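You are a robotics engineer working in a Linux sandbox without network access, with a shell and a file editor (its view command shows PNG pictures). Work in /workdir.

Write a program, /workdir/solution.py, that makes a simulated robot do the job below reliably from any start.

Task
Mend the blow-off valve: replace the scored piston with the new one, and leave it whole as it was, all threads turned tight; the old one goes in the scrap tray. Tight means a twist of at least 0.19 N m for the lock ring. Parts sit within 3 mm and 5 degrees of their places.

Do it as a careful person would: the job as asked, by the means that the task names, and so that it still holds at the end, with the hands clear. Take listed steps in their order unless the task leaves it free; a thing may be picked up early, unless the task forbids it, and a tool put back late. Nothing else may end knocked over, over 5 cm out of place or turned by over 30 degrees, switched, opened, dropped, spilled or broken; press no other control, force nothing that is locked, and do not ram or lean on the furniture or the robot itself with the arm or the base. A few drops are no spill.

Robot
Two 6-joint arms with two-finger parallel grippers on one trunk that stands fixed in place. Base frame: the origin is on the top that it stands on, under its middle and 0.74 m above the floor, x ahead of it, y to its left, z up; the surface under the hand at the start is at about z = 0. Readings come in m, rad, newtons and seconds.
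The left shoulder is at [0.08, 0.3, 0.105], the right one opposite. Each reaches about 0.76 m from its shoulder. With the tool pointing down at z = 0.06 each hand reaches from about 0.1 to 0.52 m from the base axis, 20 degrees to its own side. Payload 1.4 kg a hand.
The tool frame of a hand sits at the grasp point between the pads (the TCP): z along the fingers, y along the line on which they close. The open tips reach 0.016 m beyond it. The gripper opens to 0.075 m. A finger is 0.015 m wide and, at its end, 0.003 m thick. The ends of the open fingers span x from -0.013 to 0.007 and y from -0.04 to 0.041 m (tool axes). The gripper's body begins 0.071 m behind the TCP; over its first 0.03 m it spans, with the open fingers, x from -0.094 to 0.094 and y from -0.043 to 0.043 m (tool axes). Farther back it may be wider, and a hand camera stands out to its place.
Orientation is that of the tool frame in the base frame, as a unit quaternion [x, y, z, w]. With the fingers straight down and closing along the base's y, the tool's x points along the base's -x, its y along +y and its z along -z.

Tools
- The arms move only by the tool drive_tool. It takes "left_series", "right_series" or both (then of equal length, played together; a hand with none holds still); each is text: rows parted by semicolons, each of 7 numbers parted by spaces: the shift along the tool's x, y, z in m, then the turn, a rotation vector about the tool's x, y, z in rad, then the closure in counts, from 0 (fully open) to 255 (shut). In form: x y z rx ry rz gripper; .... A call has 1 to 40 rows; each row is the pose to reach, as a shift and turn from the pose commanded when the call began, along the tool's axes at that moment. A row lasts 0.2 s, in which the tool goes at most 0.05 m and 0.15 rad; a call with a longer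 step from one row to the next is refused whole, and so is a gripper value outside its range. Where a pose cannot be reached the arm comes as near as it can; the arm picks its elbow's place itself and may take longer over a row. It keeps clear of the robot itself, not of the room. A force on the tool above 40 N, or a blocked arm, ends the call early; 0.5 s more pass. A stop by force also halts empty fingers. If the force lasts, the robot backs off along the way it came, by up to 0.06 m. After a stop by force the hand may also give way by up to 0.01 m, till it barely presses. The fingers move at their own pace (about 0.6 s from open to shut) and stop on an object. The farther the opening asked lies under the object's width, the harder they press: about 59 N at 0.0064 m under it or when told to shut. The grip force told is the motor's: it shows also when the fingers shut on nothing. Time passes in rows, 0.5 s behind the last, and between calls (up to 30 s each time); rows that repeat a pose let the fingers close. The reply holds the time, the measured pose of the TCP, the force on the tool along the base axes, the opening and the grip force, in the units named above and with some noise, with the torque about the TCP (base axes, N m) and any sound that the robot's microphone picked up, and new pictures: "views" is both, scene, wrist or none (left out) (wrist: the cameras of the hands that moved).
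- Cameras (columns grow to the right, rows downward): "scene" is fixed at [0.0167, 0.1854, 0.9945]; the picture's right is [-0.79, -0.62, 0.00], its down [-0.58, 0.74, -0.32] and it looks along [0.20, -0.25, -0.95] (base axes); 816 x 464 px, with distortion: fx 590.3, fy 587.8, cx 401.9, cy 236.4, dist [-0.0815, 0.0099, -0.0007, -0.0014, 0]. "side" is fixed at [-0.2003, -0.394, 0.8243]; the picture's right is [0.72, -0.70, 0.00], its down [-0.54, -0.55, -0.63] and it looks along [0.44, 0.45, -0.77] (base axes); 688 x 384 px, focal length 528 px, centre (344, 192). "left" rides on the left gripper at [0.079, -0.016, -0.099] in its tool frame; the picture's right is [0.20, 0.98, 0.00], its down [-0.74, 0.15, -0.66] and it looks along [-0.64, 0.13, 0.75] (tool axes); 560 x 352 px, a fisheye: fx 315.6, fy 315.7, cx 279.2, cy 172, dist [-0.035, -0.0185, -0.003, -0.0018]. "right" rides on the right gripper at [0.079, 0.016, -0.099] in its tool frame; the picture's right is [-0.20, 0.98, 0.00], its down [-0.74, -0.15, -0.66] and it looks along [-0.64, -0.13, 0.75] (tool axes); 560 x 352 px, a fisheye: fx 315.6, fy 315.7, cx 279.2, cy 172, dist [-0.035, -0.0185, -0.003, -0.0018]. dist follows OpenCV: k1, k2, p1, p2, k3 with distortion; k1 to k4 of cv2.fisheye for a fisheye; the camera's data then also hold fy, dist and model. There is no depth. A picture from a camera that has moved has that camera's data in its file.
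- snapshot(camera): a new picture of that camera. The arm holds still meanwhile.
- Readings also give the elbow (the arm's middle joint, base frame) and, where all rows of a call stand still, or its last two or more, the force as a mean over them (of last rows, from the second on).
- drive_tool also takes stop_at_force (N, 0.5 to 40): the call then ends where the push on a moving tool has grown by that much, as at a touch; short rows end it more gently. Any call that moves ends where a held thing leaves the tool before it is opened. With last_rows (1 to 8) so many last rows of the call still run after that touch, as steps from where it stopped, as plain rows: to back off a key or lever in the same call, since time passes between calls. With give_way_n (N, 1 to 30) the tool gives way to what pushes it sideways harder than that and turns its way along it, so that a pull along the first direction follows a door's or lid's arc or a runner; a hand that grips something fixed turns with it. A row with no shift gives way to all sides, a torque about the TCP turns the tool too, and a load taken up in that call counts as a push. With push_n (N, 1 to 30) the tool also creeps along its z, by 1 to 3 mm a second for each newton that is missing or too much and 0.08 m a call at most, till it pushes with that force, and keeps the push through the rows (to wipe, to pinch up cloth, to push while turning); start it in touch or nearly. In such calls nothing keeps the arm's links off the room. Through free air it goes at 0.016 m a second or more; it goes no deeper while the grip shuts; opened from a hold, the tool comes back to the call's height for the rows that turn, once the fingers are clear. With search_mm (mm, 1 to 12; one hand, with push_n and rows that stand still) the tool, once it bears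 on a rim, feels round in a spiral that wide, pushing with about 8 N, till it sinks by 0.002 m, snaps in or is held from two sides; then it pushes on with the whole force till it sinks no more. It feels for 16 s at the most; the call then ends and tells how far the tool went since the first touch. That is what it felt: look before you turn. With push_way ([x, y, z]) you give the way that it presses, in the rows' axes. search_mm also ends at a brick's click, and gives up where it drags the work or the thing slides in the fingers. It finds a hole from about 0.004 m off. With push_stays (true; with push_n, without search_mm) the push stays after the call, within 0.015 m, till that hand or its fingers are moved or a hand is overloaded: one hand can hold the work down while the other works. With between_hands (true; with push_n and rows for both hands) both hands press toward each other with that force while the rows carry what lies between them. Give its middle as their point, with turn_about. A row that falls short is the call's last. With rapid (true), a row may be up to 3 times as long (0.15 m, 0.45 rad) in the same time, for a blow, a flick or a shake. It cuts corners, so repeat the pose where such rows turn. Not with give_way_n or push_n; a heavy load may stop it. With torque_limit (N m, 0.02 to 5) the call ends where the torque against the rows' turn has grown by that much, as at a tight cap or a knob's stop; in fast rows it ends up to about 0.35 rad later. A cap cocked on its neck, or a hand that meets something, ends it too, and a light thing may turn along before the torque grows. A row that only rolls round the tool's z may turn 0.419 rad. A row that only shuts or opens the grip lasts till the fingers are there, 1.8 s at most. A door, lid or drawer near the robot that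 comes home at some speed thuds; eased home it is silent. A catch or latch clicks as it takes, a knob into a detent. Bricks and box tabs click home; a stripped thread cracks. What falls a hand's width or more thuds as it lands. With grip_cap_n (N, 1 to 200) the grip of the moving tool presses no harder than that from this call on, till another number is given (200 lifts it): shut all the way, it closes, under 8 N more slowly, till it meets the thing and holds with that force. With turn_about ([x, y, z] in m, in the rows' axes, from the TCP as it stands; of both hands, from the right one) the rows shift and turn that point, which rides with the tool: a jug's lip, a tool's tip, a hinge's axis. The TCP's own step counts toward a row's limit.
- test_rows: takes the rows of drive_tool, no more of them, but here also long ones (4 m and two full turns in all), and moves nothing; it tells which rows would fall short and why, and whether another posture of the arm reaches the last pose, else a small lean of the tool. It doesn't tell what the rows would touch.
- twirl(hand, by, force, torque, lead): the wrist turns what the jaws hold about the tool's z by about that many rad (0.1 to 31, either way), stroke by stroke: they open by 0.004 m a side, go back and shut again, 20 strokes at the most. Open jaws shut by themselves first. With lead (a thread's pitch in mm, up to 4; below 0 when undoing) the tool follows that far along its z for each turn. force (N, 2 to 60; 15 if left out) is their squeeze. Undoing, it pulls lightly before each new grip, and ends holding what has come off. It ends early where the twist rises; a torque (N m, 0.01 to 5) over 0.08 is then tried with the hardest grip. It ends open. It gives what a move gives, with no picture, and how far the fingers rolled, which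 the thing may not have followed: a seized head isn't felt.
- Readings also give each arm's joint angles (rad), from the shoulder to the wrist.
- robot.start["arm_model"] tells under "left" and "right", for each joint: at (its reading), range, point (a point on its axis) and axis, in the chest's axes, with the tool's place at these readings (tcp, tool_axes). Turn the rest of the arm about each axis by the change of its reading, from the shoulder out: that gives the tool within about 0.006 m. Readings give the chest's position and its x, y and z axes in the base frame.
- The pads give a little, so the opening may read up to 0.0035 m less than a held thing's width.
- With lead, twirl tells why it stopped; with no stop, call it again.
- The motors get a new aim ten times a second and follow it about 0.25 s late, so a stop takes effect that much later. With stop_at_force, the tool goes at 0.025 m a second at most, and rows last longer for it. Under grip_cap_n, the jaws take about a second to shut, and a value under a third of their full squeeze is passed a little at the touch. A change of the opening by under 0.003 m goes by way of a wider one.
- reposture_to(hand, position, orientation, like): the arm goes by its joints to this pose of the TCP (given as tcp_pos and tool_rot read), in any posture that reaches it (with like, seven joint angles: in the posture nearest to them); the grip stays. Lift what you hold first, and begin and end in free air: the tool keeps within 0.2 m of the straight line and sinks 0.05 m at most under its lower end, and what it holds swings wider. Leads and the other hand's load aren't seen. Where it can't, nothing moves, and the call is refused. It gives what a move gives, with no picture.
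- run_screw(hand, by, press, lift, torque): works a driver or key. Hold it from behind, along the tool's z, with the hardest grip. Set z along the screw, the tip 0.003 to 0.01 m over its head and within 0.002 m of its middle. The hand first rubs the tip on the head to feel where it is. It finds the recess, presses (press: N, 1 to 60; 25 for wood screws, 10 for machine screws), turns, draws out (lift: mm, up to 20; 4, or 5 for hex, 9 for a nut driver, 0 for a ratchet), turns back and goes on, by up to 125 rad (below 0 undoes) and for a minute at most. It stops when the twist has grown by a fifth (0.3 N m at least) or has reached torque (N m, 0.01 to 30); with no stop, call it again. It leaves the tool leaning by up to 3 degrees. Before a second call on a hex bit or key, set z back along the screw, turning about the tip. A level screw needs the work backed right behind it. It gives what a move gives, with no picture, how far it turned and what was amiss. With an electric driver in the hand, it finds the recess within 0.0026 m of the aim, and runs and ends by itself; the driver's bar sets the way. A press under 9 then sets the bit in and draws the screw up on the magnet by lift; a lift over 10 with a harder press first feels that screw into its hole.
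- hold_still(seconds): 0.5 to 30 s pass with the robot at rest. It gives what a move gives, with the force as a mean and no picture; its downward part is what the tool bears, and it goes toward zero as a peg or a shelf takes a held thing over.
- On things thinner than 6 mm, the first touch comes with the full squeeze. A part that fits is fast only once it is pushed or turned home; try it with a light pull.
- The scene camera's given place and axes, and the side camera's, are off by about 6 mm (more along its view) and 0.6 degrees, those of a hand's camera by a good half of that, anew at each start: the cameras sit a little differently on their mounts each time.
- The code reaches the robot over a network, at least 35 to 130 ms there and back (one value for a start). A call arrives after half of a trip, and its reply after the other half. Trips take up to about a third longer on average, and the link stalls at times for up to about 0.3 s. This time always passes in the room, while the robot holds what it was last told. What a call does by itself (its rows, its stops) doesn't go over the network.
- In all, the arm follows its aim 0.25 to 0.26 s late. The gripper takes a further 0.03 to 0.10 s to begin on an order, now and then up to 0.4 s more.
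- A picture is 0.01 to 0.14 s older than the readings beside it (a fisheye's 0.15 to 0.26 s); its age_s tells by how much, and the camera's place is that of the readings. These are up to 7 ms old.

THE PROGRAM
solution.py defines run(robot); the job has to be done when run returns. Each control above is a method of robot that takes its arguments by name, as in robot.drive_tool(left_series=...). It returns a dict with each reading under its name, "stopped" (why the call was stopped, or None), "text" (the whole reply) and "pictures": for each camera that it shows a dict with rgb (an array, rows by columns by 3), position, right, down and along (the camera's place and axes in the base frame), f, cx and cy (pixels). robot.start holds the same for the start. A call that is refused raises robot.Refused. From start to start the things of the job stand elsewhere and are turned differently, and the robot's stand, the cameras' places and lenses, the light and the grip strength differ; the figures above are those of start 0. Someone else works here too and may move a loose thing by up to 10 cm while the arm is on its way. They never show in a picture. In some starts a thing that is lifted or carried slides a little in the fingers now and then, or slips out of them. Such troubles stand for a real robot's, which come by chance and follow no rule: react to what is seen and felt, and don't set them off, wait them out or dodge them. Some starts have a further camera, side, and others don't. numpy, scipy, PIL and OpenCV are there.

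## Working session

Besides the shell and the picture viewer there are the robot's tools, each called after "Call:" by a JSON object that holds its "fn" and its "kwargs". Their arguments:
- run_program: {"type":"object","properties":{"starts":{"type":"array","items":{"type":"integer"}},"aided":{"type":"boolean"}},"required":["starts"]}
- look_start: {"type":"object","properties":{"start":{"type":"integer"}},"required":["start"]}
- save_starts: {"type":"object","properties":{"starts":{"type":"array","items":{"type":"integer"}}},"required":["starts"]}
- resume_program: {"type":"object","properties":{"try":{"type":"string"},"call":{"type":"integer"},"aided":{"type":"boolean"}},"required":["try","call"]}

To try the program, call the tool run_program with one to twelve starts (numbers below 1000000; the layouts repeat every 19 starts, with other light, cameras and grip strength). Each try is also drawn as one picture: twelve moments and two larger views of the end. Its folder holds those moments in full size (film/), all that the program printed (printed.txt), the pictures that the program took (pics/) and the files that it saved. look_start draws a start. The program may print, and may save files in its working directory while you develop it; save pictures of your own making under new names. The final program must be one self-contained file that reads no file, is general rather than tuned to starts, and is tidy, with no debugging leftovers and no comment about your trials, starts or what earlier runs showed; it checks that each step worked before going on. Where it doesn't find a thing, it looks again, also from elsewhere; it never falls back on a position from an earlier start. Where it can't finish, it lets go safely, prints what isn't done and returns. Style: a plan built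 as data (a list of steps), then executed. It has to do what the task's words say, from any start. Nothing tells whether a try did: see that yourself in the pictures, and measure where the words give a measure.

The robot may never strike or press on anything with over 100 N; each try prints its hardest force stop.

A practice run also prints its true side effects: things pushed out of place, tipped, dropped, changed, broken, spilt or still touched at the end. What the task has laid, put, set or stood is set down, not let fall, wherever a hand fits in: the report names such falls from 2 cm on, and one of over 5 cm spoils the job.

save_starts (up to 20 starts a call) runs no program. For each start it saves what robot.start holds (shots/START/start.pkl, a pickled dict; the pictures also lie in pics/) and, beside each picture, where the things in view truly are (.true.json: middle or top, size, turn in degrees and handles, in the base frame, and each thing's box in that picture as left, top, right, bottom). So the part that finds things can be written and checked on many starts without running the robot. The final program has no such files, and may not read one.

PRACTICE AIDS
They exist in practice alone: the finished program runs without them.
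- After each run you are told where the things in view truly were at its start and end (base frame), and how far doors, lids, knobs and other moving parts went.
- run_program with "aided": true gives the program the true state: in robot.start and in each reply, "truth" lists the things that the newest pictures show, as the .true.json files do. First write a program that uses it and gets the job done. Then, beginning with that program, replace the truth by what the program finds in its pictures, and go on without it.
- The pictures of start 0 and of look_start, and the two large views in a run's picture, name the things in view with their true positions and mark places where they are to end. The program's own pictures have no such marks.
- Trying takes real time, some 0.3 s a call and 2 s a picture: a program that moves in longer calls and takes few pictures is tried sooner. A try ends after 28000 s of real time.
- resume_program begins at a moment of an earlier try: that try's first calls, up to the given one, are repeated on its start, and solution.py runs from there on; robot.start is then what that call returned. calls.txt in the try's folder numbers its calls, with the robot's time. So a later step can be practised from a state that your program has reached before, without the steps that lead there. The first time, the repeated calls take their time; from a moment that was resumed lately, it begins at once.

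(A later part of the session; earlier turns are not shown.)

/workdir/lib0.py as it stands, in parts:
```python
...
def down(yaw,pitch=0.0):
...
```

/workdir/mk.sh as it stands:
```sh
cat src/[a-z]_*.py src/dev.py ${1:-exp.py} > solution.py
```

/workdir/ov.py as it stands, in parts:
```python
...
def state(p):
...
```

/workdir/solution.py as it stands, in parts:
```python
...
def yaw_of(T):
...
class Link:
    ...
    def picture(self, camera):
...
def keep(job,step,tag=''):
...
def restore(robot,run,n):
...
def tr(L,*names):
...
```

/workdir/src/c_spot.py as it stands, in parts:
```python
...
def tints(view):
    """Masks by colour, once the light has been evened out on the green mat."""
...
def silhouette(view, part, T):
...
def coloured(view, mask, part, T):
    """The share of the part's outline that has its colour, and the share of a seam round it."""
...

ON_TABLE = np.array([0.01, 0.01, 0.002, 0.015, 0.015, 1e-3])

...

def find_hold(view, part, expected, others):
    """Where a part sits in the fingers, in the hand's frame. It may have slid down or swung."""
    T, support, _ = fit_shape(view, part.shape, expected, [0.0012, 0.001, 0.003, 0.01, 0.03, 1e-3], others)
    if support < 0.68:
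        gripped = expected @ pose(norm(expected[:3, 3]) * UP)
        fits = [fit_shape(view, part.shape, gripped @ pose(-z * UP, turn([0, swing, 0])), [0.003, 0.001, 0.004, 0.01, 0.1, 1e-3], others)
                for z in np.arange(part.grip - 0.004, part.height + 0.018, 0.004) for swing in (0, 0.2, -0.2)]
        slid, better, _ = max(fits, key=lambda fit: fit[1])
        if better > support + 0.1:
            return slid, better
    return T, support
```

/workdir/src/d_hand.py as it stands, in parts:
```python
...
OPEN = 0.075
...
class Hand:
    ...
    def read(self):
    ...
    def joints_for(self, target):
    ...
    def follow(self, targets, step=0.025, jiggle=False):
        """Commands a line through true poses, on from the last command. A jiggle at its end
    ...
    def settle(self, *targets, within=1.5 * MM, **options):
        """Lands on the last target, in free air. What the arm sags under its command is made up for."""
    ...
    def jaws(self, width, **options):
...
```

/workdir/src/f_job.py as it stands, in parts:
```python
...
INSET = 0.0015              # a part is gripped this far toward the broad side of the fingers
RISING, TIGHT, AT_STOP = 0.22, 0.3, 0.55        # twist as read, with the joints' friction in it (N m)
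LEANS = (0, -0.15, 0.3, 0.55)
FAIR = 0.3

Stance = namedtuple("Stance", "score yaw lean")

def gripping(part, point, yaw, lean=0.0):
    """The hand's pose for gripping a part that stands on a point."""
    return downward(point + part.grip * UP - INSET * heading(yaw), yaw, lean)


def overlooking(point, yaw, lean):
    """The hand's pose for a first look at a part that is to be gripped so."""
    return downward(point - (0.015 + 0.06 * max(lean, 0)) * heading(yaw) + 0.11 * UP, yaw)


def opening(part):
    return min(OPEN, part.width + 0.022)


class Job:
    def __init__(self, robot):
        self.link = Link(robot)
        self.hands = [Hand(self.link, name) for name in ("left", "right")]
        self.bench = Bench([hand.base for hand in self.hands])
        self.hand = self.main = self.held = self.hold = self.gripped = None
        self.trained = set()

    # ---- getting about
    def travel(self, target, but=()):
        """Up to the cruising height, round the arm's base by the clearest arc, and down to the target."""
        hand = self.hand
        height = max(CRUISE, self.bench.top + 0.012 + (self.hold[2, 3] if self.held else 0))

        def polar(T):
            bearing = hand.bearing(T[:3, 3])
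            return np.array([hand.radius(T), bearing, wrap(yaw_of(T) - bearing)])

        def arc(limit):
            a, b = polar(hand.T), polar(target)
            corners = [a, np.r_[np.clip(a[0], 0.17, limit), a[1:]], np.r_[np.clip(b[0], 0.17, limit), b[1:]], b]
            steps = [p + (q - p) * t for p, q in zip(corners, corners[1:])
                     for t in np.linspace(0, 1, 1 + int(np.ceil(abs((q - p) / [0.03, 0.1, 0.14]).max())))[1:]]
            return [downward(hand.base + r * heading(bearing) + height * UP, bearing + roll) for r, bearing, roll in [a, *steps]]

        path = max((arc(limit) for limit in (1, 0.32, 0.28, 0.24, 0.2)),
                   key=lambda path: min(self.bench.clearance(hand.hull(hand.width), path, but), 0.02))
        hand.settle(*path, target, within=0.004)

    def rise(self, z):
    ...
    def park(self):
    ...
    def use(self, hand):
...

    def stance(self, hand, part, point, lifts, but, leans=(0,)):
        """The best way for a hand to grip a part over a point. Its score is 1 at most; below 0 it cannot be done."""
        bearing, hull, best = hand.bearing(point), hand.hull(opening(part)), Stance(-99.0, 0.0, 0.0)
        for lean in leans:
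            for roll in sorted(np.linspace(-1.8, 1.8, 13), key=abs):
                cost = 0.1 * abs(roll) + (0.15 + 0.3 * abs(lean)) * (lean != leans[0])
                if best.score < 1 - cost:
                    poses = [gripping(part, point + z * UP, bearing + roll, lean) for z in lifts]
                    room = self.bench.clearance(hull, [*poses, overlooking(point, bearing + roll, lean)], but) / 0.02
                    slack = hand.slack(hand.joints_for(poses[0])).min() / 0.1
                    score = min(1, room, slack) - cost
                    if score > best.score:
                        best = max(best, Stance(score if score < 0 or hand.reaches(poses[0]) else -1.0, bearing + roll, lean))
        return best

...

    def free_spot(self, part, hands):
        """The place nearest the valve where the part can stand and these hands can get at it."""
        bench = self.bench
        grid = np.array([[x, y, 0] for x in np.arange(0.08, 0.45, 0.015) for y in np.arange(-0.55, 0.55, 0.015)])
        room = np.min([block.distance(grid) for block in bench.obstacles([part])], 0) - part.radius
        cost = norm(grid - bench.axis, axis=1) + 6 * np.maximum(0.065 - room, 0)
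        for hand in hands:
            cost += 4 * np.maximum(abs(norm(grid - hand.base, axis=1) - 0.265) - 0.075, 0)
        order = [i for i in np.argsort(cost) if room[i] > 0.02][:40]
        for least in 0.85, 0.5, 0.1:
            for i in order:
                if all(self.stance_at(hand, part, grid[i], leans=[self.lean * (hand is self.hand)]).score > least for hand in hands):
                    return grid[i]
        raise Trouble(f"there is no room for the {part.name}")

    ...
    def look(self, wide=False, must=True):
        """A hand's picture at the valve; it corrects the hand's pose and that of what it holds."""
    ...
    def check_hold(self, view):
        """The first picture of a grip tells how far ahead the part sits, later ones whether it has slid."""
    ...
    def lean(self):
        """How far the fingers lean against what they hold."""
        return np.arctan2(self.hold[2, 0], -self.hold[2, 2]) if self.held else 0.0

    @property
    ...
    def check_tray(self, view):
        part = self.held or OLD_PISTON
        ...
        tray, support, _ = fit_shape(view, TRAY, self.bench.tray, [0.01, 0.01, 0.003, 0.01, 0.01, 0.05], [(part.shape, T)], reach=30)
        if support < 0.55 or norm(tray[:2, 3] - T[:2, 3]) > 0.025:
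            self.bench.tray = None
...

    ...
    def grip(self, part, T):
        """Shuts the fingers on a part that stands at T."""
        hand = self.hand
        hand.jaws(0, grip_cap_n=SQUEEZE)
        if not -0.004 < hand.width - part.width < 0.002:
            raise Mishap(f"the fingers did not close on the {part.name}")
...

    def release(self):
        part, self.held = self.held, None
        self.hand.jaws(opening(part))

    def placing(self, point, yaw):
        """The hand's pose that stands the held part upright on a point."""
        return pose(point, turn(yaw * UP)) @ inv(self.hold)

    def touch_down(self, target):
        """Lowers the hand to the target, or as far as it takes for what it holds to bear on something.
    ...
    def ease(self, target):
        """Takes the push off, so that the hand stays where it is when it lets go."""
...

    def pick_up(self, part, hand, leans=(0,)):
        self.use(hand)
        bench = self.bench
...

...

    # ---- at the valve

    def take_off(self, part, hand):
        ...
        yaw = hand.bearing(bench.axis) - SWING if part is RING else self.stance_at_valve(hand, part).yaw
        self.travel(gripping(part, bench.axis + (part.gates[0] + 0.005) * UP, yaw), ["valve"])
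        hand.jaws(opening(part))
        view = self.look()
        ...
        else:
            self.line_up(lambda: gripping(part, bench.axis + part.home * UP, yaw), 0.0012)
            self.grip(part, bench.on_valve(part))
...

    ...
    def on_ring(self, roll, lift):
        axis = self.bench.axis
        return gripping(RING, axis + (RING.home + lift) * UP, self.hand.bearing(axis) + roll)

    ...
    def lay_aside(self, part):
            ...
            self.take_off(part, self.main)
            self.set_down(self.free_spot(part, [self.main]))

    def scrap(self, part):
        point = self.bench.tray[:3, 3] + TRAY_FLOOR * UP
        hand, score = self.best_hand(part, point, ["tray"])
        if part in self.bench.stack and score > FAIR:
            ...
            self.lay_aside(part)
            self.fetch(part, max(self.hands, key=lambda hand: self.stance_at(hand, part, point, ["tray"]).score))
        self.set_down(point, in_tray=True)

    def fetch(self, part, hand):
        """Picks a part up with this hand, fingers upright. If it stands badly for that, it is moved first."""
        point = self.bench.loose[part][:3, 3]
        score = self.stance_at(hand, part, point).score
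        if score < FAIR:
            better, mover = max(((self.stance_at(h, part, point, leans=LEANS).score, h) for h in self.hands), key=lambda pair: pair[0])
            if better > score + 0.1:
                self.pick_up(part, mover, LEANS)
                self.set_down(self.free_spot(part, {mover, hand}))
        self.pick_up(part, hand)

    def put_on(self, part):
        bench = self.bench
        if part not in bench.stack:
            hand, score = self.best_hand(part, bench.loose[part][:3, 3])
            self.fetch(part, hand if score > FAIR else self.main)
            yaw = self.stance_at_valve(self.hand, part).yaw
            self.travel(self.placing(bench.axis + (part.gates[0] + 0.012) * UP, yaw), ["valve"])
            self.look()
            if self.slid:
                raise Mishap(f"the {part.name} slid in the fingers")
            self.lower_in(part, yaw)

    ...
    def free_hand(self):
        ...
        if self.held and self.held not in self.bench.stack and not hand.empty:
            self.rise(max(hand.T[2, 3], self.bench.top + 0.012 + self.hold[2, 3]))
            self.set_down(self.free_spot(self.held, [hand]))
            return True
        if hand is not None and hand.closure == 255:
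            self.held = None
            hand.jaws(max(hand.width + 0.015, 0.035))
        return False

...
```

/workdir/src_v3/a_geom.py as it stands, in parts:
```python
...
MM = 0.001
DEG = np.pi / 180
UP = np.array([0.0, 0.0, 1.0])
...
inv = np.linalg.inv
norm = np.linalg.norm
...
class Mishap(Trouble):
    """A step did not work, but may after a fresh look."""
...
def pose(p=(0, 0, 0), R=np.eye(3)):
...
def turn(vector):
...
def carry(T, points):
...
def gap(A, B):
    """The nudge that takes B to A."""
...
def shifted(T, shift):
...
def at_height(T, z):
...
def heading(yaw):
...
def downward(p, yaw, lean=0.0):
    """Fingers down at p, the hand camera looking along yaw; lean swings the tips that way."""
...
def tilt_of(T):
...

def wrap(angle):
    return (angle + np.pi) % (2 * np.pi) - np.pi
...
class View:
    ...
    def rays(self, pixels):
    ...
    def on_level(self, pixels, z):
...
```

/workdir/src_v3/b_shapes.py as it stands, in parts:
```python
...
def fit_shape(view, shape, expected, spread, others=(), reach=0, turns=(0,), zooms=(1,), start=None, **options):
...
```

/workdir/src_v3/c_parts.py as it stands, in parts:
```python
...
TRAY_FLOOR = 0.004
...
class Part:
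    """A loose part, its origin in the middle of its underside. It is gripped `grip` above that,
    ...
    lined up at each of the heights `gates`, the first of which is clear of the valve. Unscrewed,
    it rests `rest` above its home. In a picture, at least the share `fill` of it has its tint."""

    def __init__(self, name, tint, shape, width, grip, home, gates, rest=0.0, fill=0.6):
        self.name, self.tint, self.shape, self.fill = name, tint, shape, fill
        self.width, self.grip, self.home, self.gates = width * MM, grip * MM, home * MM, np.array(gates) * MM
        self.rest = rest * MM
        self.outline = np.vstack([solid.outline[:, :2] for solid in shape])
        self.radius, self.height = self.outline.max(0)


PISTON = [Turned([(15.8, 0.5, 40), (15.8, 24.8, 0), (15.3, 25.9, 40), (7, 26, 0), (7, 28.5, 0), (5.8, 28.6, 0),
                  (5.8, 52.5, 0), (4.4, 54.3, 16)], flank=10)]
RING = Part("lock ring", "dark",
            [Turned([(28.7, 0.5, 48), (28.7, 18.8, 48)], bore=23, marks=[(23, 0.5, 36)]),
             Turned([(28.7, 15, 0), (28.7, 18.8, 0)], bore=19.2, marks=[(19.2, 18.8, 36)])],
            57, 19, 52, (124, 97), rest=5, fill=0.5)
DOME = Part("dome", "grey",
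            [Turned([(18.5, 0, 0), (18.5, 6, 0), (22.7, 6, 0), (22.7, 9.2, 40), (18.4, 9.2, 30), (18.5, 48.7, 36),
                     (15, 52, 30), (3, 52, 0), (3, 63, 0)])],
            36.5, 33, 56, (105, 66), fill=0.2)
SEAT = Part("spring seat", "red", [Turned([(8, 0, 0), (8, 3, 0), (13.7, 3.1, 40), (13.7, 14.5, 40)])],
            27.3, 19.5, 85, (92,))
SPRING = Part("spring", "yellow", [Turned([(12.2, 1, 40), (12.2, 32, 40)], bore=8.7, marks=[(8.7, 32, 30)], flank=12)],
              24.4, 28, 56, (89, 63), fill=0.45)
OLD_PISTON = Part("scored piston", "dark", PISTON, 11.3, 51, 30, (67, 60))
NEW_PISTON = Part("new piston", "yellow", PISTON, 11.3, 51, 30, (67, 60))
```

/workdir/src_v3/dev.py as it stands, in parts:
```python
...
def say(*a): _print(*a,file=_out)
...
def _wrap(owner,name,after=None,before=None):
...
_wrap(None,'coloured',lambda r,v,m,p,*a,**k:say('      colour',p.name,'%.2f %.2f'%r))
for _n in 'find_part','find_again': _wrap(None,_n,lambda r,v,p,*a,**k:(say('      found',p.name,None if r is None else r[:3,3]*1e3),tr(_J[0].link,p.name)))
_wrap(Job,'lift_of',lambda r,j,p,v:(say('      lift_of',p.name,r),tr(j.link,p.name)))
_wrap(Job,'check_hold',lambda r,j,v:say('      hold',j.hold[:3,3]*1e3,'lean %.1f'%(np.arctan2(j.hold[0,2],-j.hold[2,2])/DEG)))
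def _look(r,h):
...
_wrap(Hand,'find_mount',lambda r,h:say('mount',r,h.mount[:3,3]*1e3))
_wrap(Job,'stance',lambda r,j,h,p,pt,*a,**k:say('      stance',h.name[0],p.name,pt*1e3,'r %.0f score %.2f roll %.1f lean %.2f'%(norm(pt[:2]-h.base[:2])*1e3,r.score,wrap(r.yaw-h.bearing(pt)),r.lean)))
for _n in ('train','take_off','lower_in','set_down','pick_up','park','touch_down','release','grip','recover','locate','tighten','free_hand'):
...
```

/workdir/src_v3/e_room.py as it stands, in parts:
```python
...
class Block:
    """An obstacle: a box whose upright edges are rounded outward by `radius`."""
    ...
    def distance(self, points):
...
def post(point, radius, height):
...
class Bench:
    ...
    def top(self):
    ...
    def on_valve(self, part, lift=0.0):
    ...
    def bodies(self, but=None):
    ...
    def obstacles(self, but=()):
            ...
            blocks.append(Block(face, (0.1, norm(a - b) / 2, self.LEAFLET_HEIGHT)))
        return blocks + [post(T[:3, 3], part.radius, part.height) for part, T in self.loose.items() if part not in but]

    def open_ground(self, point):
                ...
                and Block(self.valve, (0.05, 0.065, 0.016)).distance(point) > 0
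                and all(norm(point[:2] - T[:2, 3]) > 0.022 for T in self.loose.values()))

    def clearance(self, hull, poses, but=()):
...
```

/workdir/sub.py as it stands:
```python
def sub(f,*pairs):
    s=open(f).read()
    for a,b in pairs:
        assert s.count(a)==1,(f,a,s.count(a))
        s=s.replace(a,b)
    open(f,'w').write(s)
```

```bash
cd /workdir && rm -rf src_v4 && cp -r src src_v4 && python3 - <<'E'
from sub import sub
sub('src/a_geom.py',
('''def wrap(angle):''','''def quarters(T):
    """0 for a thing that stands, 1 if it lies on its side, 2 if it is upside down."""
    return int(round(tilt_of(T) / (np.pi / 2)))


def top_way(T):
    """Where the top of a lying thing points."""
    return np.arctan2(T[1, 2], T[0, 2])


def wrap(angle):'''))
sub('src/c_parts.py',
('''it rests `rest` above its home. In a picture, at least the share `fill` of it has its tint."""

    def __init__(self, name, tint, shape, width, grip, home, gates, rest=0.0, fill=0.6):
        self.name, self.tint, self.shape, self.fill = name, tint, shape, fill
        self.width, self.grip, self.home, self.gates = width * MM, grip * MM, home * MM, np.array(gates) * MM
        self.rest = rest * MM
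        self.outline = np.vstack([solid.outline[:, :2] for solid in shape])
        self.radius, self.height = self.outline.max(0)
''','''it rests `rest` above its home. After a fall it may rest at one of the `tilts` (degrees), and is
    then gripped `waist` along its axis, where it is `girth` wide. In a picture, at least the share
    `fill` of it has its tint."""

    def __init__(self, name, tint, shape, width, grip, home, gates, waist, tilts=(90,), girth=None, rest=0.0, fill=0.6):
        self.name, self.tint, self.shape, self.fill = name, tint, shape, fill
        self.width, self.grip, self.home, self.gates = width * MM, grip * MM, home * MM, np.array(gates) * MM
        self.waist, self.tilts, self.girth = waist * MM, np.array([0, *tilts]) * DEG, (girth or width) * MM
        self.rest = rest * MM
        self.outline = np.vstack([solid.outline[:, :2] for solid in shape])
        self.radius, self.height = self.outline.max(0)

    def depth(self, tilt):
        """How far it reaches below its origin."""
        return max(0, (self.outline @ [abs(np.sin(tilt)), -np.cos(tilt)]).max())

    def resting(self, point, yaw=0.0, tilt=0.0):
        """Its pose with its waist over a point of the table and its top tipped toward yaw."""
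        return pose(point + self.depth(tilt) * UP - self.waist * np.sin(tilt) * heading(yaw), turn(yaw * UP) @ turn([0, tilt, 0]))

    def foot(self, T):
        """The point of the table under its waist."""
        return np.r_[carry(T, self.waist * UP)[:2], T[2, 3] - self.depth(tilt_of(T))]

    def span(self, T):
        return self.girth if quarters(T) else self.width
'''),
('''57, 19, 52, (124, 97), rest=5, fill=0.5)''','''57, 19, 52, (124, 97), 9.5, (90, 180), rest=5, fill=0.5)'''),
('''36.5, 33, 56, (105, 66), fill=0.2)''','''36.5, 33, 56, (105, 66), 31, (96,), fill=0.2)'''),
('''27.3, 19.5, 85, (92,))''','''27.3, 19.5, 85, (92,), 8.8, (90, 180))'''),
('''24.4, 28, 56, (89, 63), fill=0.45)''','''24.4, 28, 56, (89, 63), 16, fill=0.45)'''),
('''"dark", PISTON, 11.3, 51, 30, (67, 60))''','''"dark", PISTON, 11.3, 51, 30, (67, 60), 15, girth=31.6)'''),
('''"yellow", PISTON, 11.3, 51, 30, (67, 60))''','''"yellow", PISTON, 11.3, 51, 30, (67, 60), 15, girth=31.6)'''))
sub('src/e_room.py',
('''        return blocks + [post(T[:3, 3], part.radius, part.height) for part, T in self.loose.items() if part not in but]
''','''        return blocks + [Block(T @ pose(part.height / 2 * UP), (0, 0, part.height / 2), part.radius)
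                         for part, T in self.loose.items() if part not in but]
'''),
('''all(norm(point[:2] - T[:2, 3]) > 0.022 for T in self.loose.values()))''','''all(norm((point - part.foot(T))[:2]) > 0.022 for part, T in self.loose.items()))

    def in_tray(self, part):
        return part in self.loose and Block(self.tray, (0.055, 0.04, 0.03)).distance(part.foot(self.loose[part])) < 0'''))
E
grep -n "opening\|gripping\|stance\|placing\|loose" src/f_job.py | wc -l
```

```text
49
```

```bash
cd /workdir && python3 - <<'E'
import re
from sub import sub
s=open('src/f_job.py').read()
def between(a,b,new):
    global s
    i=s.index(a);k=s.index(b,i);s=s[:i]+new+s[k:]
between('LEANS = (0,','FAIR =','''LEANS = (0, -0.15, 0.3, 0.55)
BACK, FORTH = -0.72, 0.78   # the hand's utmost leans close to the table
''')
between('def gripping(','def overlooking(','''def gripping(part, T, yaw, lean=0.0):
    """The hand's pose for gripping a part that rests at T: upright, on its side or upside down."""
    height, inset = [(part.grip, INSET), (max(0.02, part.girth / 2 + 0.006), 0.015 * np.sin(lean)),
                     (0.02, 0.0085 * np.sin(lean))][quarters(T)]
    return downward(part.foot(T) + height * UP - inset * heading(yaw), yaw, lean)


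''')
between('def opening(','class Job','''def opening(width):
    return min(OPEN, width + 0.022)


def grips(hand, T, leans=(0,)):
    """The yaws and leans at which a hand may grip a part that rests at T."""
    yaws = top_way(T) + np.array([0, np.pi]) if quarters(T) == 1 else hand.bearing(T[:3, 3]) + np.linspace(-1.8, 1.8, 13)
    return [(yaw, lean) for lean in leans for yaw in yaws]


def righting_grips(hand, T):
    """The grips from which a fallen part can be given a quarter turn toward upright."""
    return [(top_way(T), BACK), (top_way(T) + np.pi, FORTH)] if quarters(T) == 1 else grips(hand, T, (BACK, FORTH))


''')
between('    def stance(self','    def free_spot(','''    def stance(self, hand, point, width, choices, poses, but, lift=0.03):
        """The best choice of yaw and lean for work over a point; `poses` gives the hand's lowest poses
        for a choice. Its score is 1 at most; below 0 it cannot be done."""
        bearing, hull, best = hand.bearing(point), hand.hull(opening(width)), Stance(-99.0, 0.0, 0.0)
        least = min(abs(lean) for _, lean in choices)
        for cost, yaw, lean in sorted((0.1 * abs(wrap(yaw - bearing)) + 0.4 * np.sqrt(abs(lean) - least), yaw, lean)
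                                      for yaw, lean in choices):
            if best.score < 1 - cost:
                low = poses(yaw, lean)
                room = self.bench.clearance(hull, [*low, *(shifted(T, lift * UP) for T in low), overlooking(point, yaw, lean)], but)
                slack = min(hand.slack(hand.joints_for(T)).min() for T in low)
                score = min(1, room / 0.02, slack / 0.1) - cost
                if score > best.score:
                    best = max(best, Stance(score if score < 0 or all(map(hand.reaches, low)) else -1.0, yaw, lean))
        return best

    def stance_at(self, hand, part, T, choices=None, but=(), lift=0.03):
        """The best way for a hand to grip a part that rests at T."""
        return self.stance(hand, part.foot(T), part.span(T), choices or grips(hand, T),
                           lambda yaw, lean: [gripping(part, T, yaw, lean)], [part, *but], lift)

    def stance_at_valve(self, hand, part):
        return self.stance_at(hand, part, self.bench.on_valve(part), but=["valve"], lift=part.gates[0] - part.home)

    def stance_down(self, point, but=()):
        """The best way to set the held part down. If it is to lie, it must lie well for being stood up."""
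        hand, part, tilt = self.hand, self.held, self.tilt

        def poses(yaw, _):
            T = part.resting(point, yaw, tilt)
            return [T @ inv(self.hold)] + [gripping(part, T, yaw, BACK if tilt > 0 else FORTH)] * (quarters(T) == 1)

        return self.stance(hand, point, hand.width, grips(hand, pose(point), [self.lean - tilt]), poses, but)

    def best_hand(self, part, point, but=()):
        """The hand that does best both at the valve and at a point, and how well."""
        scores = [min(self.stance_at_valve(hand, part).score, self.stance_at(hand, part, pose(point), but=but).score) for hand in self.hands]
        return max(zip(self.hands, scores), key=lambda pair: pair[1] + 0.2 * (pair[0] is self.hand))

''')
between('    def pick_up(','    # ---- at the valve','''    def pick_up(self, part, hand, choices):
        """Tells whether it did: it leaves a part that turns out to rest otherwise than was thought."""
        self.use(hand)
        bench = self.bench
        planned = T = bench.loose[part]
        stance = self.stance_at(hand, part, T, choices)
        self.travel(overlooking(part.foot(T), stance.yaw, stance.lean))
        hand.jaws(opening(part.span(T)))
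        for _ in range(6):
            T = bench.loose[part] = find_again(hand.look(), part, T, bench.bodies(but=part))
            if T[:3, 2] @ planned[:3, 2] < 0.96:
                return False
            target = gripping(part, T, stance.yaw + wrap(top_way(T) - top_way(planned)) * (quarters(T) == 1), stance.lean)
            miss, hover = gap(target, hand.T), part.top(T) + 0.025
            if norm(miss[:3]) < 0.002:
                break
            if norm(miss[:2]) > 0.005:
                self.rise(max(hand.T[2, 3], hover))
                target = at_height(target, hover)
            hand.settle(target, step=0.012)
        self.grip(part, part.resting(part.foot(T), top_way(T), part.tilts[quarters(T)]))
        del bench.loose[part]
        self.check_hold(hand.look())
        self.rise(hand.T[2, 3] + 0.025)
        return True

    def set_down(self, point, in_tray=False):
        hand, part, bench = self.hand, self.held, self.bench
        but = ["tray"] * in_tray
        _, yaw, lean = self.stance_down(point, but)

        def above(z):
            return self.placing(point + z * UP, yaw, self.tilt)

        self.travel(above(0.04), but)
        view = hand.look()
        self.check_hold(view)
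        if in_tray:
            self.check_tray(view)
        hand.follow([above(0.006)], step=0.008)
        if self.touch_down(above(0)) > 0.008:
            self.check_hold(hand.look())
            if self.touch_down(above(0)) > 0.008:
                raise Mishap(f"something is in the way of the {part.name}")
        self.ease(above(0))
        T = hand.T @ self.hold
        T = bench.loose[part] = part.resting(part.foot(T), top_way(T), part.tilts[quarters(T)])
        self.release()
        hand.follow([at_height(hand.T, part.top(T) + 0.03), overlooking(point, yaw, lean)], step=0.012)
        view = hand.look()
        bench.loose[part] = find_again(view, part, T, bench.bodies(but=part))
        if in_tray:
            self.check_tray(view)

''')
between('    def fetch(','    def put_on(','''    def fetch(self, part, hand):
        """Picks a part up with this hand, fingers upright. If it has fallen over or stands badly
        for that, it is first turned or moved, by whichever hand gets at it best."""

        def best(options):
            return max(((self.stance_at(h, part, T, choices).score, h, choices) for h, choices in options), key=lambda option: option[0])

        for patience in range(8, 0, -1):
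            T = self.bench.loose[part]
            score, mover, choices = best([(h, righting_grips(h, T)) for h in self.hands] if quarters(T) else [(hand, grips(hand, T))])
            if score < FAIR and patience > 3:
                other = best([(h, grips(h, T, LEANS)) for h in self.hands])
                if other[0] > score + 0.1:
                    score, mover, choices = other
            if self.pick_up(part, mover, choices):
                if mover is hand and abs(self.lean) < 0.1:
                    return
                self.set_down(self.free_spot({mover, hand}))
        raise Mishap(f"the {part.name} will not stand where it can be picked up")

''')
open('src/f_job.py','w').write(s)
sub('src/f_job.py',
('''self.bench.top + 0.012 + (self.hold[2, 3] if self.held else 0))''','''self.bench.top + 0.012 + self.overhang)'''),
('''self.bench.top + 0.012 + self.hold[2, 3]))''','''self.bench.top + 0.012 + self.overhang))'''),
('''    def free_spot(self, part, hands):
        """The place nearest the valve where the part can stand and these hands can get at it."""
        bench = self.bench
''','''    def free_spot(self, hands):
        """The place nearest the valve where the held part can be set down and these hands can get at it."""
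        bench, part = self.bench, self.held
'''),
('''bench.obstacles([part])], 0)''','''bench.obstacles()], 0)'''),
('''                if all(self.stance_at(hand, part, grid[i], leans=[self.lean * (hand is self.hand)]).score > least for hand in hands):
''','''                if all(self.stance_at(h, part, pose(grid[i])).score > least for h in hands) and self.stance_down(grid[i]).score > least - 0.15:
'''),
('''        return np.arctan2(self.hold[2, 0], -self.hold[2, 2]) if self.held else 0.0
''','''        return np.arctan2(-self.hold[0, 2], -self.hold[2, 2])

    @property
    def tilt(self):
        """The tilt at which the held part is set down: as nearly upright as the hand can lean."""
        left = np.sign(self.lean) * ((abs(self.lean) + 0.5) // (np.pi / 2)) * np.pi / 2
        return self.lean - np.clip(self.lean - left, BACK, FORTH)

    @property
    def overhang(self):
        """How far the held part reaches below the upright hand's grasp point."""
        return self.hold[2, 3] + self.held.depth(self.lean) if self.held else 0.0
'''),
('''"""Shuts the fingers on a part that stands at T."""''','''"""Shuts the fingers on a part that rests at T."""'''),
('''hand.width - part.width < 0.002''','''hand.width - part.span(T) < 0.002'''),
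('''        part, self.held = self.held, None
        self.hand.jaws(opening(part))
''','''        self.held = None
        self.hand.jaws(opening(self.hand.width))
'''),
('''    def placing(self, point, yaw):
        """The hand's pose that stands the held part upright on a point."""
        return pose(point, turn(yaw * UP)) @ inv(self.hold)
''','''    def placing(self, point, yaw, tilt=0.0):
        """The hand's pose that puts the held part on a point."""
        return self.held.resting(point, yaw, tilt) @ inv(self.hold)
'''),
('''self.travel(gripping(part, bench.axis + (part.gates[0] + 0.005) * UP, yaw), ["valve"])
        hand.jaws(opening(part))''','''self.travel(gripping(part, pose(bench.axis + (part.gates[0] + 0.005) * UP), yaw), ["valve"])
        hand.jaws(opening(part.width))'''),
('''gripping(part, bench.axis + part.home * UP, yaw), 0.0012)''','''gripping(part, bench.on_valve(part), yaw), 0.0012)'''),
('''        axis = self.bench.axis
        return gripping(RING, axis + (RING.home + lift) * UP, self.hand.bearing(axis) + roll)''','''        return gripping(RING, self.bench.on_valve(RING, lift), self.hand.bearing(self.bench.axis) + roll)'''),
('''self.free_spot(part, [self.main])''','''self.free_spot([self.main])'''),
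('''self.free_spot(self.held, [hand])''','''self.free_spot([hand])'''),
('''        point = self.bench.tray[:3, 3] + TRAY_FLOOR * UP
''','''        if self.bench.in_tray(part):
            return
        point = self.bench.tray[:3, 3] + TRAY_FLOOR * UP
'''),
('''self.stance_at(hand, part, point, ["tray"]).score))''','''self.stance_at(hand, part, pose(point), but=["tray"]).score))'''),
('''self.best_hand(part, bench.loose[part][:3, 3])''','''self.best_hand(part, part.foot(bench.loose[part]))'''),
('''norm(tray[:2, 3] - T[:2, 3]) > 0.025''','''norm(tray[:2, 3] - part.foot(T)[:2]) > 0.025'''),
)
sub('src/c_parts.py',('''    def span(self, T):''','''    def top(self, T):
        return T[2, 3] + self.depth(np.pi - tilt_of(T))

    def span(self, T):'''))
s=open('src/c_spot.py').read()
between('ON_TABLE =','def find_hold(','''ON_TABLE = np.array([0.01, 0.01, 0.002, 0.015, 0.015, 0.2])


def fit_resting(view, part, guess, others):
    scale = view.focal[0] / norm(guess[:3, 3] - view.eye)
    return fit_shape(view, part.shape, guess, ON_TABLE, others, reach=int(scale * part.radius * 0.7) + 2,
                     blurs=(2.5, 1.5, 0.9, 0.7) if view.fisheye else (1.2, 0.7))[:2]


def find_part(view, part, allowed, others=()):
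    """The pose of a part that rests on the table at a point that is `allowed`."""
    mask = tints(view)[part.tint]
    count, _, stats, middles = cv2.connectedComponentsWithStats(
        cv2.morphologyEx(mask.astype(np.uint8), cv2.MORPH_OPEN, np.ones((3, 3), np.uint8)))
    fits = [(0.5, None)]
    for area, middle in zip(stats[1:, 4], middles[1:]):
        if view.rays(middle)[2] < -0.3:
            T = at_height(pose(view.on_level(middle, part.height * (0.8 if part is DOME else 0.45))), 0)
            if allowed(T[:3, 3]) and 0.12 < area / (silhouette(view, part, T).sum() + 1) < 1.8:
                T, support = fit_resting(view, part, T, others)
                share, seam = coloured(view, mask, part, T)
                if share > part.fill and seam < 0.5:
                    fits.append((support, T))
    return max(fits, key=lambda fit: fit[0])[1]


def find_again(view, part, guess, others):
    """The pose of a part that should rest about as guessed."""
    T, support = fit_resting(view, part, part.resting(part.foot(guess), top_way(guess), part.tilts[quarters(guess)]), others)
    if support < (0.48 if coloured(view, tints(view)[part.tint], part, T)[0] > max(part.fill, 0.5) else 0.62):
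        T = find_part(view, part, lambda p: norm((p - part.foot(guess))[:2]) < 0.035, others)
    if T is None:
        raise Mishap(f"the {part.name} is not where it should be")
    return T


''')
open('src/c_spot.py','w').write(s)
sub('src/dev.py',
('''_wrap(Job,'stance',lambda r,j,h,p,pt,*a,**k:say('      stance',h.name[0],p.name,pt*1e3,''','''_wrap(Job,'stance',lambda r,j,h,pt,*a,**k:say('      stance',h.name[0],pt*1e3,'''),
('''None if r is None else r[:3,3]*1e3),tr''','''None if r is None else (p.foot(r)*1e3,'tilt %.0f way %.0f'%(tilt_of(r)/DEG,top_way(r)/DEG))),tr'''),
("""'lean %.1f'%(np.arctan2(j.hold[0,2],-j.hold[2,2])/DEG)""","""'lean %.1f'%(j.lean/DEG)"""))
E
grep -n "resting(part.foot" src/*.py
```

```text
src/c_spot.py:121:    T, support = fit_resting(view, part, part.resting(part.foot(guess), top_way(guess), part.tilts[quarters(guess)]), others)
src/f_job.py:336:        self.grip(part, part.resting(part.foot(T), top_way(T), part.tilts[quarters(T)]))
src/f_job.py:362:        T = bench.loose[part] = part.resting(part.foot(T), top_way(T), part.tilts[quarters(T)])
```

```bash
cd /workdir && python3 - <<'E'
from sub import sub
sub('src/c_parts.py',('''    def top(self, T):''','''    def settled(self, T):
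        """The resting pose that is nearest to T."""
        return self.resting(self.foot(T), top_way(T), self.tilts[abs(self.tilts - tilt_of(T)).argmin()])

    def top(self, T):'''))
sub('src/c_spot.py',('part.resting(part.foot(guess), top_way(guess), part.tilts[quarters(guess)])','part.settled(guess)'))
sub('src/f_job.py',('self.grip(part, part.resting(part.foot(T), top_way(T), part.tilts[quarters(T)]))','self.grip(part, part.settled(T))'),
('''        T = hand.T @ self.hold
        T = bench.loose[part] = part.resting(part.foot(T), top_way(T), part.tilts[quarters(T)])
''','''        T = bench.loose[part] = part.settled(hand.T @ self.hold)
'''))
E
cat > exp11.py <<'E'
_g0=gripping;_tilt0=Job.tilt;_span0=Part.span
def tour(job,part):
    "pictures of a part from several sides"
    T=job.bench.loose[part];h=job.hand;p=part.foot(T)
    for roll in 0,1.2,-1.2:
        t=overlooking(p,h.bearing(p)+roll,0)
        if job.bench.clearance(h.hull(h.width),[t])>0.01:
            job.travel(t);h.look();tr(job.link,part.name)
def topple(job,part):
    global gripping
    h=job.main;T=job.bench.loose[part];q=quarters(T)
    if q==0:
        gripping=lambda pt,T,yaw,lean=0.:downward(pt.foot(T)+max(0.02,pt.waist+0.0106)*UP-0.0085*np.sin(lean)*heading(yaw),yaw,lean) if quarters(T)==0 and lean else _g0(pt,T,yaw,lean)
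        ch=grips(h,T,(FORTH,BACK))
    else:
        gripping=lambda pt,T,yaw,lean=0.:shifted(_g0(pt,T,yaw,lean),-0.005*np.sin(lean)*heading(yaw))
        ch=[(top_way(T),FORTH),(top_way(T)+np.pi,BACK)]
    Part.span=lambda s,T:s.girth
    ok=job.pick_up(part,h,ch);gripping=_g0;Part.span=_span0
    lam=h.T[:3,2]@heading(yaw_of(h.T))
    Job.tilt=property(lambda s:s.lean-(BACK if lam>0 else FORTH))
    try:
        job.set_down(job.free_spot([h]))
    except Mishap as e: say('MISHAP',e)
    Job.tilt=_tilt0
    tour(job,part)
def fixed(job):
    job.park();job.link.picture('scene')
    if 'side' in job.link.state['pictures']: job.link.picture('side')
    tr(job.link)
@guarded
def run(robot):
    job,step=restore(robot,'018_start31',176)
    for part in SEAT,RING,SPRING,DOME,NEW_PISTON:
        say('== topple',part.name);topple(job,part)
    fixed(job);keep(job,step,'lying')
    for part in SEAT,RING:
        say('== topple',part.name);topple(job,part)
    fixed(job);keep(job,step,'flipped')
E
sh mk.sh exp11.py && python3 und.py solution.py
```

```text
set()
```

Call:
{"fn": "resume_program", "kwargs": {"try": "018_start31", "call": 176, "aided": true}}

```text
start 31: the program ran to its end; ended at 789 s after 244 calls; force stops 0; side effects: none; picture: runs/019_start31/film.png
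truly, at the start (base frame, m): new piston middle [0.401, 0.213, 0.027], turned 136.0 degrees; valve dome middle [0.315, 0.03, 0.088], turned -90.0 degrees; lock ring middle [0.315, 0.03, 0.062], turned -90.0 degrees; scrap top [0.3, -0.16, 0.004], turned -90.0 degrees; scrap tray middle [0.3, -0.16, 0.015], turned -90.0 degrees; leaflet middle [0.573, 0.096, 0.133], turned -85.0 degrees; aerosol can middle [0.73, -0.53, 0.098], turned -76.0 degrees; sealed tub middle [0.73, 0.58, 0.025], turned -104.0 degrees
truly, at the end (base frame, m): new piston middle [0.383, 0.228, 0.016], turned 163.0 degrees; piston spring middle [0.181, 0.037, 0.012], turned -155.0 degrees; spring seat middle [0.197, 0.14, 0.008], turned 6.0 degrees; valve dome middle [0.274, 0.225, 0.02], turned 175.0 degrees; lock ring middle [0.333, 0.351, 0.01], turned -12.0 degrees; scored piston middle [0.301, -0.158, 0.031], turned 179.0 degrees; scrap top [0.3, -0.16, 0.004], turned -90.0 degrees; scrap tray middle [0.3, -0.16, 0.015], turned -90.0 degrees
```

```bash
cd /workdir && grep -v "colour\|stance" runs/019_start31/out.txt | cut -c1-200 | head -150
```

```text
== topple spring seat
-- pick_up spring seat left
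-- park
#177 37 t358 r [-173.8 -550.9  157. ] tilt [0.3 0.1] roll -0 F [1.0, -1.1, 0.0] Tz -0.02 w 33.1 0.0
#181 28 t364 l [-126.7  173.   111.5] tilt [-0.1  0.1] roll -46 F [-0.7, -0.7, 0.5] Tz -0.02 w 46.2 0.0
#182 1 t366 l [-126.7  172.8  111.5] tilt [-0.1  0.1] roll -46 F [-0.8, -0.3, -0.4] Tz 0.04 w 49.2 0.0
      fit spring seat 0.82 [ 0.8  1.2 -1.8 -0.1  0.3  0. ] at [201.5 141.7  -1.2]
      found spring seat (array([201.5, 141.7,  -1.2]), 'tilt 0 way 18')
      truth spring seat [196 141   8] y-161 t0
#184 2 t367 l [-126.7  172.8  111.5] tilt [-0.1  0.1] roll -46 F [0.3, 1.2, -0.6] Tz -0.02 w 49.2 0.0
#185 13 t370 l [-119.3  120.5   37.9] tilt [  5.1 -40. ] roll -36 F [-1.3, 0.3, -0.1] Tz -0.03 w 49.2 0.2
      fit spring seat 0.81 [-0.8 -2.6  0.2 -0.7  0.3  0.1] at [200.8 139.2  -1. ]
      found spring seat (array([200.8, 139.3,  -1.1]), 'tilt 1 way 69')
      truth spring seat [196 141   8] y-161 t0
#187 7 t372 l [-119.8  117.1   19. ] tilt [  5.1 -40. ] roll -35 F [-1.0, -0.1, 1.3] Tz 0.02 w 49.2 0.2
      fit spring seat 0.75 [ 0.1 -0.2 -0.4  1.3  0.4 -0.7] at [200.9 139.1  -1.6]
      found spring seat (array([201. , 138.9,  -1.7]), 'tilt 1 way -71')
      truth spring seat [196 141   8] y-161 t0
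-- grip spring seat
#189 1 {'grip_cap_n': 35} t374 l [-119.7  117.5   19.2] tilt [  5.1 -39.9] roll -35 F [1.0, -2.4, 0.6] Tz 0.06 w 26.4 32.2
      truth spring seat [196 141   8] y-162 t1
      fit spring seat 0.67 [-0.8  0.2 -0.8 -0.2 -1.1  0. ] at [ 9.2  0.2 18.8]
      hold [ 9.2  0.2 18.8] lean 43.5
#191 4 t376 l [-121.8  119.    42.1] tilt [  4.9 -39.7] roll -35 F [-2.2, -0.9, -1.9] Tz 0.03 w 26.4 32.4 part [-120.8  112.5   22.3]
-- set_down
#198 40 t386 l [-115.9  167.2  154.8] tilt [ 2.4 -1.5] roll 100 F [2.0, -0.3, 2.0] Tz -0.07 w 26.4 32.5 part [-119.4  158.6  136. ]
#199 11 t389 l [-115.3  167.7   61.2] tilt [-16.6 -33.7] roll 100 F [1.2, -1.1, 0.3] Tz -0.01 w 26.4 32.5 part [-124.   150.6   53. ]
      truth spring seat [197 186  56] y-25 t86
      fit spring seat 0.86 [-0.2 -0.3  0.6 -0.  -0.5  0. ] at [ 9.  -0.  19.4]
      hold [ 9.  -0.  19.4] lean 43.0
#201 6 t391 l [-115.6  167.7   28.8] tilt [-16.6 -33.7] roll 99 F [-2.9, -2.6, 0.1] Tz 0.11 w 26.4 33.1 part [-124.3  150.2   20. ]
-- touch_down
#202 8 t393 l [-113.9  166.8   21.2] tilt [-16.6 -33.7] roll 100 F [2.1, 1.5, 4.7] Tz -0.06 w 26.4 32.9 part [-122.5  149.2   12.5]
#203 2 t394 l [-113.9  167.1   21.3] tilt [-16.7 -33.7] roll 99 F [0.9, 0.1, 2.7] Tz -0.07 w 26.4 31.8 part [-122.5  149.6   12.6]
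-- release
#204 1 t395 l [-110.5  165.7   22.4] tilt [-15.8 -34.2] roll 99 F [1.2, 0.1, 4.1] Tz -0.35 w 48.1 0.0
#205 11 t398 l [-126.3  142.8  109.5] tilt [-0.2 -0.3] roll 107 F [3.0, -1.6, 2.4] Tz -0.02 w 48.4 0.0
      fit spring seat 0.83 [ 3.3  3.1  0.4 -0.1  0.   0.6] at [200.9 180.7  13.4]
      found spring seat (array([204.7, 188.6,  -0.3]), 'tilt 90 way 64')
      truth spring seat [199 188  14] y-26 t90
#207 24 t404 l [-127.5  169.1  109.3] tilt [-0.1 -0.2] roll -0 F [0.2, -0.8, 0.3] Tz 0.02 w 48.4 0.0
      truth spring seat [199 188  14] y-26 t90
#209 20 t408 l [-129.   152.5  110.3] tilt [-0.2  0. ] roll 73 F [0.0, 0.4, -0.2] Tz 0.02 w 48.4 0.1
      truth spring seat [199 188  14] y-26 t90
#211 28 t415 l [-111.4  175.   109.4] tilt [0.1 0.1] roll -73 F [0.0, 0.3, 0.2] Tz 0.0 w 48.4 0.1
      truth spring seat [199 188  14] y-26 t90
== topple lock ring
-- pick_up lock ring left
#215 16 t419 l [-153.2   67.5  112.7] tilt [ 0.1 -0.2] roll -22 F [0.5, -0.3, -0.2] Tz 0.0 w 48.4 0.1
#216 1 t420 l [-153.2   67.5  112.7] tilt [ 0.2 -0.1] roll -22 F [0.1, -2.0, 0.1] Tz 0.0 w 75.0 0.0
      fit lock ring 0.73 [ 1.6  0.4 -1.1  0.5  0.1  0. ] at [172.3  35.    1.1]
      found lock ring (array([172.4,  34.9,   1.1]), 'tilt 0 way -76')
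      truth lock ring [166  36  10] y-158 t0
#218 2 t421 l [-153.2   67.5  112.7] tilt [ 0.1 -0.2] roll -22 F [0.9, -1.8, 1.5] Tz 0.05 w 75.0 0.0
#219 13 t425 l [-149.8   14.1   44. ] tilt [  3.9 -39.9] roll -18 F [-1.3, 1.4, -0.8] Tz -0.02 w 75.0 0.0
#220 6 t426 l [-147.7   11.7   45.2] tilt [  3.7 -40.3] roll -18 F [0.6, 1.5, -0.4] Tz -0.12 w 75.0 0.0
      fit lock ring 0.70 [-2.  -2.4  1.7 -0.5  0.6  0.7] at [170.4  32.5   2.8]
      found lock ring (array([170.5,  32.6,   2.8]), 'tilt 1 way 37')
      truth lock ring [166  36  10] y-158 t0
#222 7 t429 l [-150.2   10.9   23.2] tilt [  3.8 -40. ] roll -17 F [-0.6, 0.2, 0.3] Tz 0.01 w 75.0 0.0
      fit lock ring 0.66 [ 0.6  0.2 -0.1  0.3  0.8 -0.1] at [171.1  32.8   2.6]
      found lock ring (array([171.2,  32.7,   2.6]), 'tilt 1 way -19')
      truth lock ring [166  36  10] y-158 t0
-- grip lock ring
#224 1 {'grip_cap_n': 35} t431 l [-150.    10.8   23.3] tilt [  3.9 -40.1] roll -17 F [0.3, -0.5, 0.1] Tz 0.01 w 56.6 32.0
      truth lock ring [165  36  10] y-159 t0
      fit lock ring 0.66 [ 0.8 -0.4 -1.1  0.9  0.4 -0. ] at [10.9 -0.4 17.9]
      hold [10.9 -0.4 17.9] lean 45.1
#226 4 t432 l [-151.    12.5   44.4] tilt [  3.5 -39.7] roll -18 F [0.8, 0.3, -2.1] Tz 0.04 w 56.6 32.1 part [-151.     7.8   24. ]
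-- set_down
#227 40 t443 l [  1.4 289.2  74.1] tilt [ -2.1 -37.6] roll 84 F [5.7, 3.9, -1.7] Tz -0.05 w 56.6 32.0 part [  0.8 269.2  67.8]
#228 3 t445 l [  1.2 287.8  73.7] tilt [ -2.9 -37.4] roll 83 F [0.7, 2.2, 1.9] Tz -0.08 w 56.6 32.5 part [  0.3 267.8  67.3]
      truth lock ring [318 308  69] y-1 t86
      fit lock ring 0.67 [ 0.1 -0.   0.1  0.1 -0.5 -0. ] at [11.  -0.4 18. ]
      hold [11.  -0.4 18. ] lean 44.5
#230 6 t447 l [  0.6 287.9  42.2] tilt [ -2.7 -37.3] roll 83 F [0.9, 0.6, 1.3] Tz -0.05 w 56.6 32.0 part [ -0.4 267.8  35.7]
-- touch_down
#231 8 t449 l [  0.6 286.9  33.9] tilt [ -2.9 -38. ] roll 83 F [-3.5, -2.5, 0.4] Tz -0.01 w 56.6 32.5 part [ -0.2 266.7  27.7]
#232 6 t451 l [  0.4 286.1  33.7] tilt [ -2.8 -38.4] roll 84 F [1.6, 1.9, 0.5] Tz -0.02 w 56.6 32.3 part [ -0.3 265.9  27.7]
#233 2 t452 l [  0.5 286.1  33.7] tilt [ -2.7 -38.5] roll 84 F [1.4, 1.2, 0.3] Tz 0.05 w 56.6 32.3 part [ -0.2 265.9  27.7]
-- release
#234 1 t453 l [  0.1 286.3  33.5] tilt [ -2.8 -38.4] roll 84 F [1.0, 0.2, -1.4] Tz 0.07 w 74.6 0.0
#235 12 t456 l [ -1.  262.5 110.2] tilt [-0.2 -0.7] roll 89 F [3.9, 0.9, 1.9] Tz 0.06 w 74.6 0.1
      fit lock ring 0.64 [-4.3  4.5 -1.1  0.3 -0.  -0.9] at [315.6 298.4  26.7]
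      found lock ring (array([316.1, 307.9,  -2. ]), 'tilt 90 way 87')
      truth lock ring [311 307  29] y-3 t90
#237 21 t461 l [-18.7 279.4 109.7] tilt [ 0.  -0.4] roll 0 F [1.0, -0.4, -0.1] Tz -0.02 w 74.6 0.0
      truth lock ring [311 307  29] y-3 t90
#239 18 t466 l [ -9.9 265.8 108.2] tilt [-0.1  0. ] roll 72 F [-1.4, -0.1, -1.1] Tz 0.01 w 74.6 0.0
      truth lock ring [311 307  29] y-3 t90
#241 27 t472 l [ -9.6 293.4 107.1] tilt [-0.   0.1] roll -72 F [0.1, 0.0, 0.7] Tz -0.02 w 74.6 0.0
      truth lock ring [311 307  29] y-3 t90
== topple spring
-- pick_up spring left
#243 25 t478 l [-238.1   88.3  110.6] tilt [0.1 0. ] roll 55 F [-0.3, -1.5, 0.3] Tz 0.03 w 74.6 0.0
#244 1 t479 l [-238.1   88.5  110.6] tilt [0.1 0. ] roll 55 F [0.1, -0.4, 0.0] Tz 0.0 w 46.9 0.1
      fit spring 0.84 [ 1.3  0.3 -0.1 -0.1  0.4 -0.1] at [ 96.4 110.1  -0.3]
      found spring (array([ 96.5, 110.1,  -0.3]), 'tilt 0 way 9')
      truth piston spring [ 89 112  16] y-107 t0
#246 2 t481 l [-238.4   88.8  110.8] tilt [-0.   0.1] roll 55 F [-0.6, 1.1, -2.0] Tz -0.03 w 46.9 0.1
#247 11 t484 l [-218.1   80.1   56.3] tilt [-33.3  17.8] roll 50 F [-0.8, 1.1, -0.6] Tz -0.01 w 46.9 0.2
      fit spring 0.81 [-4.4  3.4  0.7  0.4  0.8 -0.2] at [ 92.1 113.5   0.4]
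      found spring (array([ 92.4, 113.4,   0.4]), 'tilt 1 way -27')
      truth piston spring [ 89 112  16] y-107 t0
#249 2 t485 l [-218.    80.2   56.4] tilt [-33.3  17.9] roll 49 F [-0.4, -0.6, -1.0] Tz -0.05 w 46.9 0.0
#250 6 t486 l [-222.8   82.6   57.9] tilt [-33.3  17.8] roll 51 F [0.8, -0.1, 0.5] Tz 0.02 w 46.9 0.1
      fit spring 0.85 [-0.2  1.2 -0.6  2.4  0.3  0. ] at [ 92.2 114.6  -0.2]
      found spring (array([ 92.3, 113.9,  -0.2]), 'tilt 2 way -82')
      truth piston spring [ 89 112  16] y-107 t0
#252 8 t489 l [-223.4   83.3   26.1] tilt [-33.5  17.7] roll 51 F [-4.2, 4.0, 0.2] Tz 0.07 w 46.9 0.0
      fit spring 0.80 [-0.5 -1.1  1.7  0.6  1.1  1.6] at [ 91.8 112.9   1.5]
      found spring (array([ 92.1, 112.7,   1.5]), 'tilt 1 way -28')
      truth piston spring [ 89 112  16] y-107 t0
#254 6 t491 l [-223.5   82.3   28.8] tilt [-33.4  17.8] roll 51 F [0.4, -1.7, -0.4] Tz -0.03 w 46.9 0.0
      fit spring 0.85 [ 0.4  1.2 -0.4  2.7  0.4 -0.4] at [ 92.5 113.9   1.1]
      found spring (array([ 92.6, 113.1,   1.1]), 'tilt 3 way -82')
      truth piston spring [ 89 112  16] y-107 t0
-- grip spring
#256 1 {'grip_cap_n': 35} t493 l [-223.7   81.9   28.4] tilt [-33.3  17.9] roll 51 F [0.5, 0.1, -0.3] Tz 0.0 w 23.3 30.7
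      truth piston spring [ 89 112  16] y-106 t0
      fit spring 0.80 [ 0.6 -0.   0.1  0.   1.6 -0. ] at [-13.8  -0.   23.8]
      hold [-13.8  -0.   23.8] lean -39.7
#258 4 t495 l [-223.6   81.8   50.5] tilt [-33.3  18. ] roll 51 F [0.4, 0.7, -1.8] Tz -0.04 w 23.3 30.8 part [-228.3   84.4   23.5]
-- set_down
#263 24 t501 l [-140.5   17.1   57.3] tilt [ 17.1 -36.4] roll 0 F [-1.7, -2.8, 3.2] Tz 0.18 w 23.3 31.1 part [-129.2   -6.9   50.1]
      truth piston spring [177  40  51] y-154 t85
      fit spring 0.79 [ 0.4  0.1 -0.4 -0.1  0.4 -0. ] at [-13.4   0.1  23.4]
      hold [-13.4   0.1  23.4] lean -39.3
#265 6 t503 l [-138.5   15.    27.5] tilt [ 17.4 -36.5] roll 0 F [-1.3, -3.0, 3.3] Tz 0.13 w 23.3 30.4 part [-127.2   -8.5   20.4]
-- touch_down
#266 8 t505 l [-137.6   14.3   19.9] tilt [ 17.3 -36.9] roll -0 F [-1.0, -3.4, 2.2] Tz 0.09 w 23.3 30.4 part [-126.5   -9.2   13. ]
#267 2 t506 l [-137.8   14.1   20. ] tilt [ 17.3 -36.9] roll -0 F [-0.4, 1.4, 0.1] Tz -0.01 w 23.3 30.8 part [-126.7   -9.4   13.1]
-- release
#268 1 t507 l [-137.9   14.    20.1] tilt [ 17.3 -36.9] roll -0 F [-0.1, 1.4, -1.8] Tz 0.02 w 45.4 0.0
#269 12 t510 l [-159.1   64.9  111.7] tilt [ 0.6 -0. ] roll -1 F [-1.1, 1.9, -0.6] Tz -0.01 w 45.4 0.0
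      fit spring 0.79 [ 1.3  2.  -2.   1.   0.4 -0.2] at [194.7  20.5  11.2]
      found spring (array([187.9,  35. ,  -0.9]), 'tilt 89 way 115')
      truth piston spring [181  38  12] y-155 t90
#271 11 t513 l [-137.3   18.6  110.3] tilt [ 0.3 -0. ] roll -0 F [1.0, 1.0, -0.1] Tz -0.04 w 45.4 0.0
      truth piston spring [181  38  12] y-155 t90
#273 18 t518 l [-147.3    5.5  108.5] tilt [ 0.1 -0.2] roll 71 F [0.1, 0.6, 0.7] Tz -0.03 w 45.4 0.0
      truth piston spring [181  38  12] y-155 t90
#275 27 t524 l [-121.8   18.6  109.3] tilt [-0.2  0.1] roll -72 F [0.6, -0.9, 0.3] Tz 0.0 w 45.4 0.0
      truth piston spring [181  38  12] y-155 t90
== topple dome
-- pick_up dome left
#278 27 t530 l [-69.9 183.5 105.5] tilt [-0.1 -0.2] roll 0 F [-0.6, 1.2, -1.0] Tz -0.02 w 45.4 0.0
#279 1 t531 l [-69.8 183.5 105.5] tilt [-0.1 -0.3] roll 0 F [0.0, 0.2, 0.7] Tz 0.02 w 58.3 0.0
      fit dome 0.78 [ 1.6  1.  -0.4  0.5  0.4 -0. ] at [307.9 186.5  -5.3]
      found dome (array([308.1, 186.2,  -5.5]), 'tilt 1 way -46')
```

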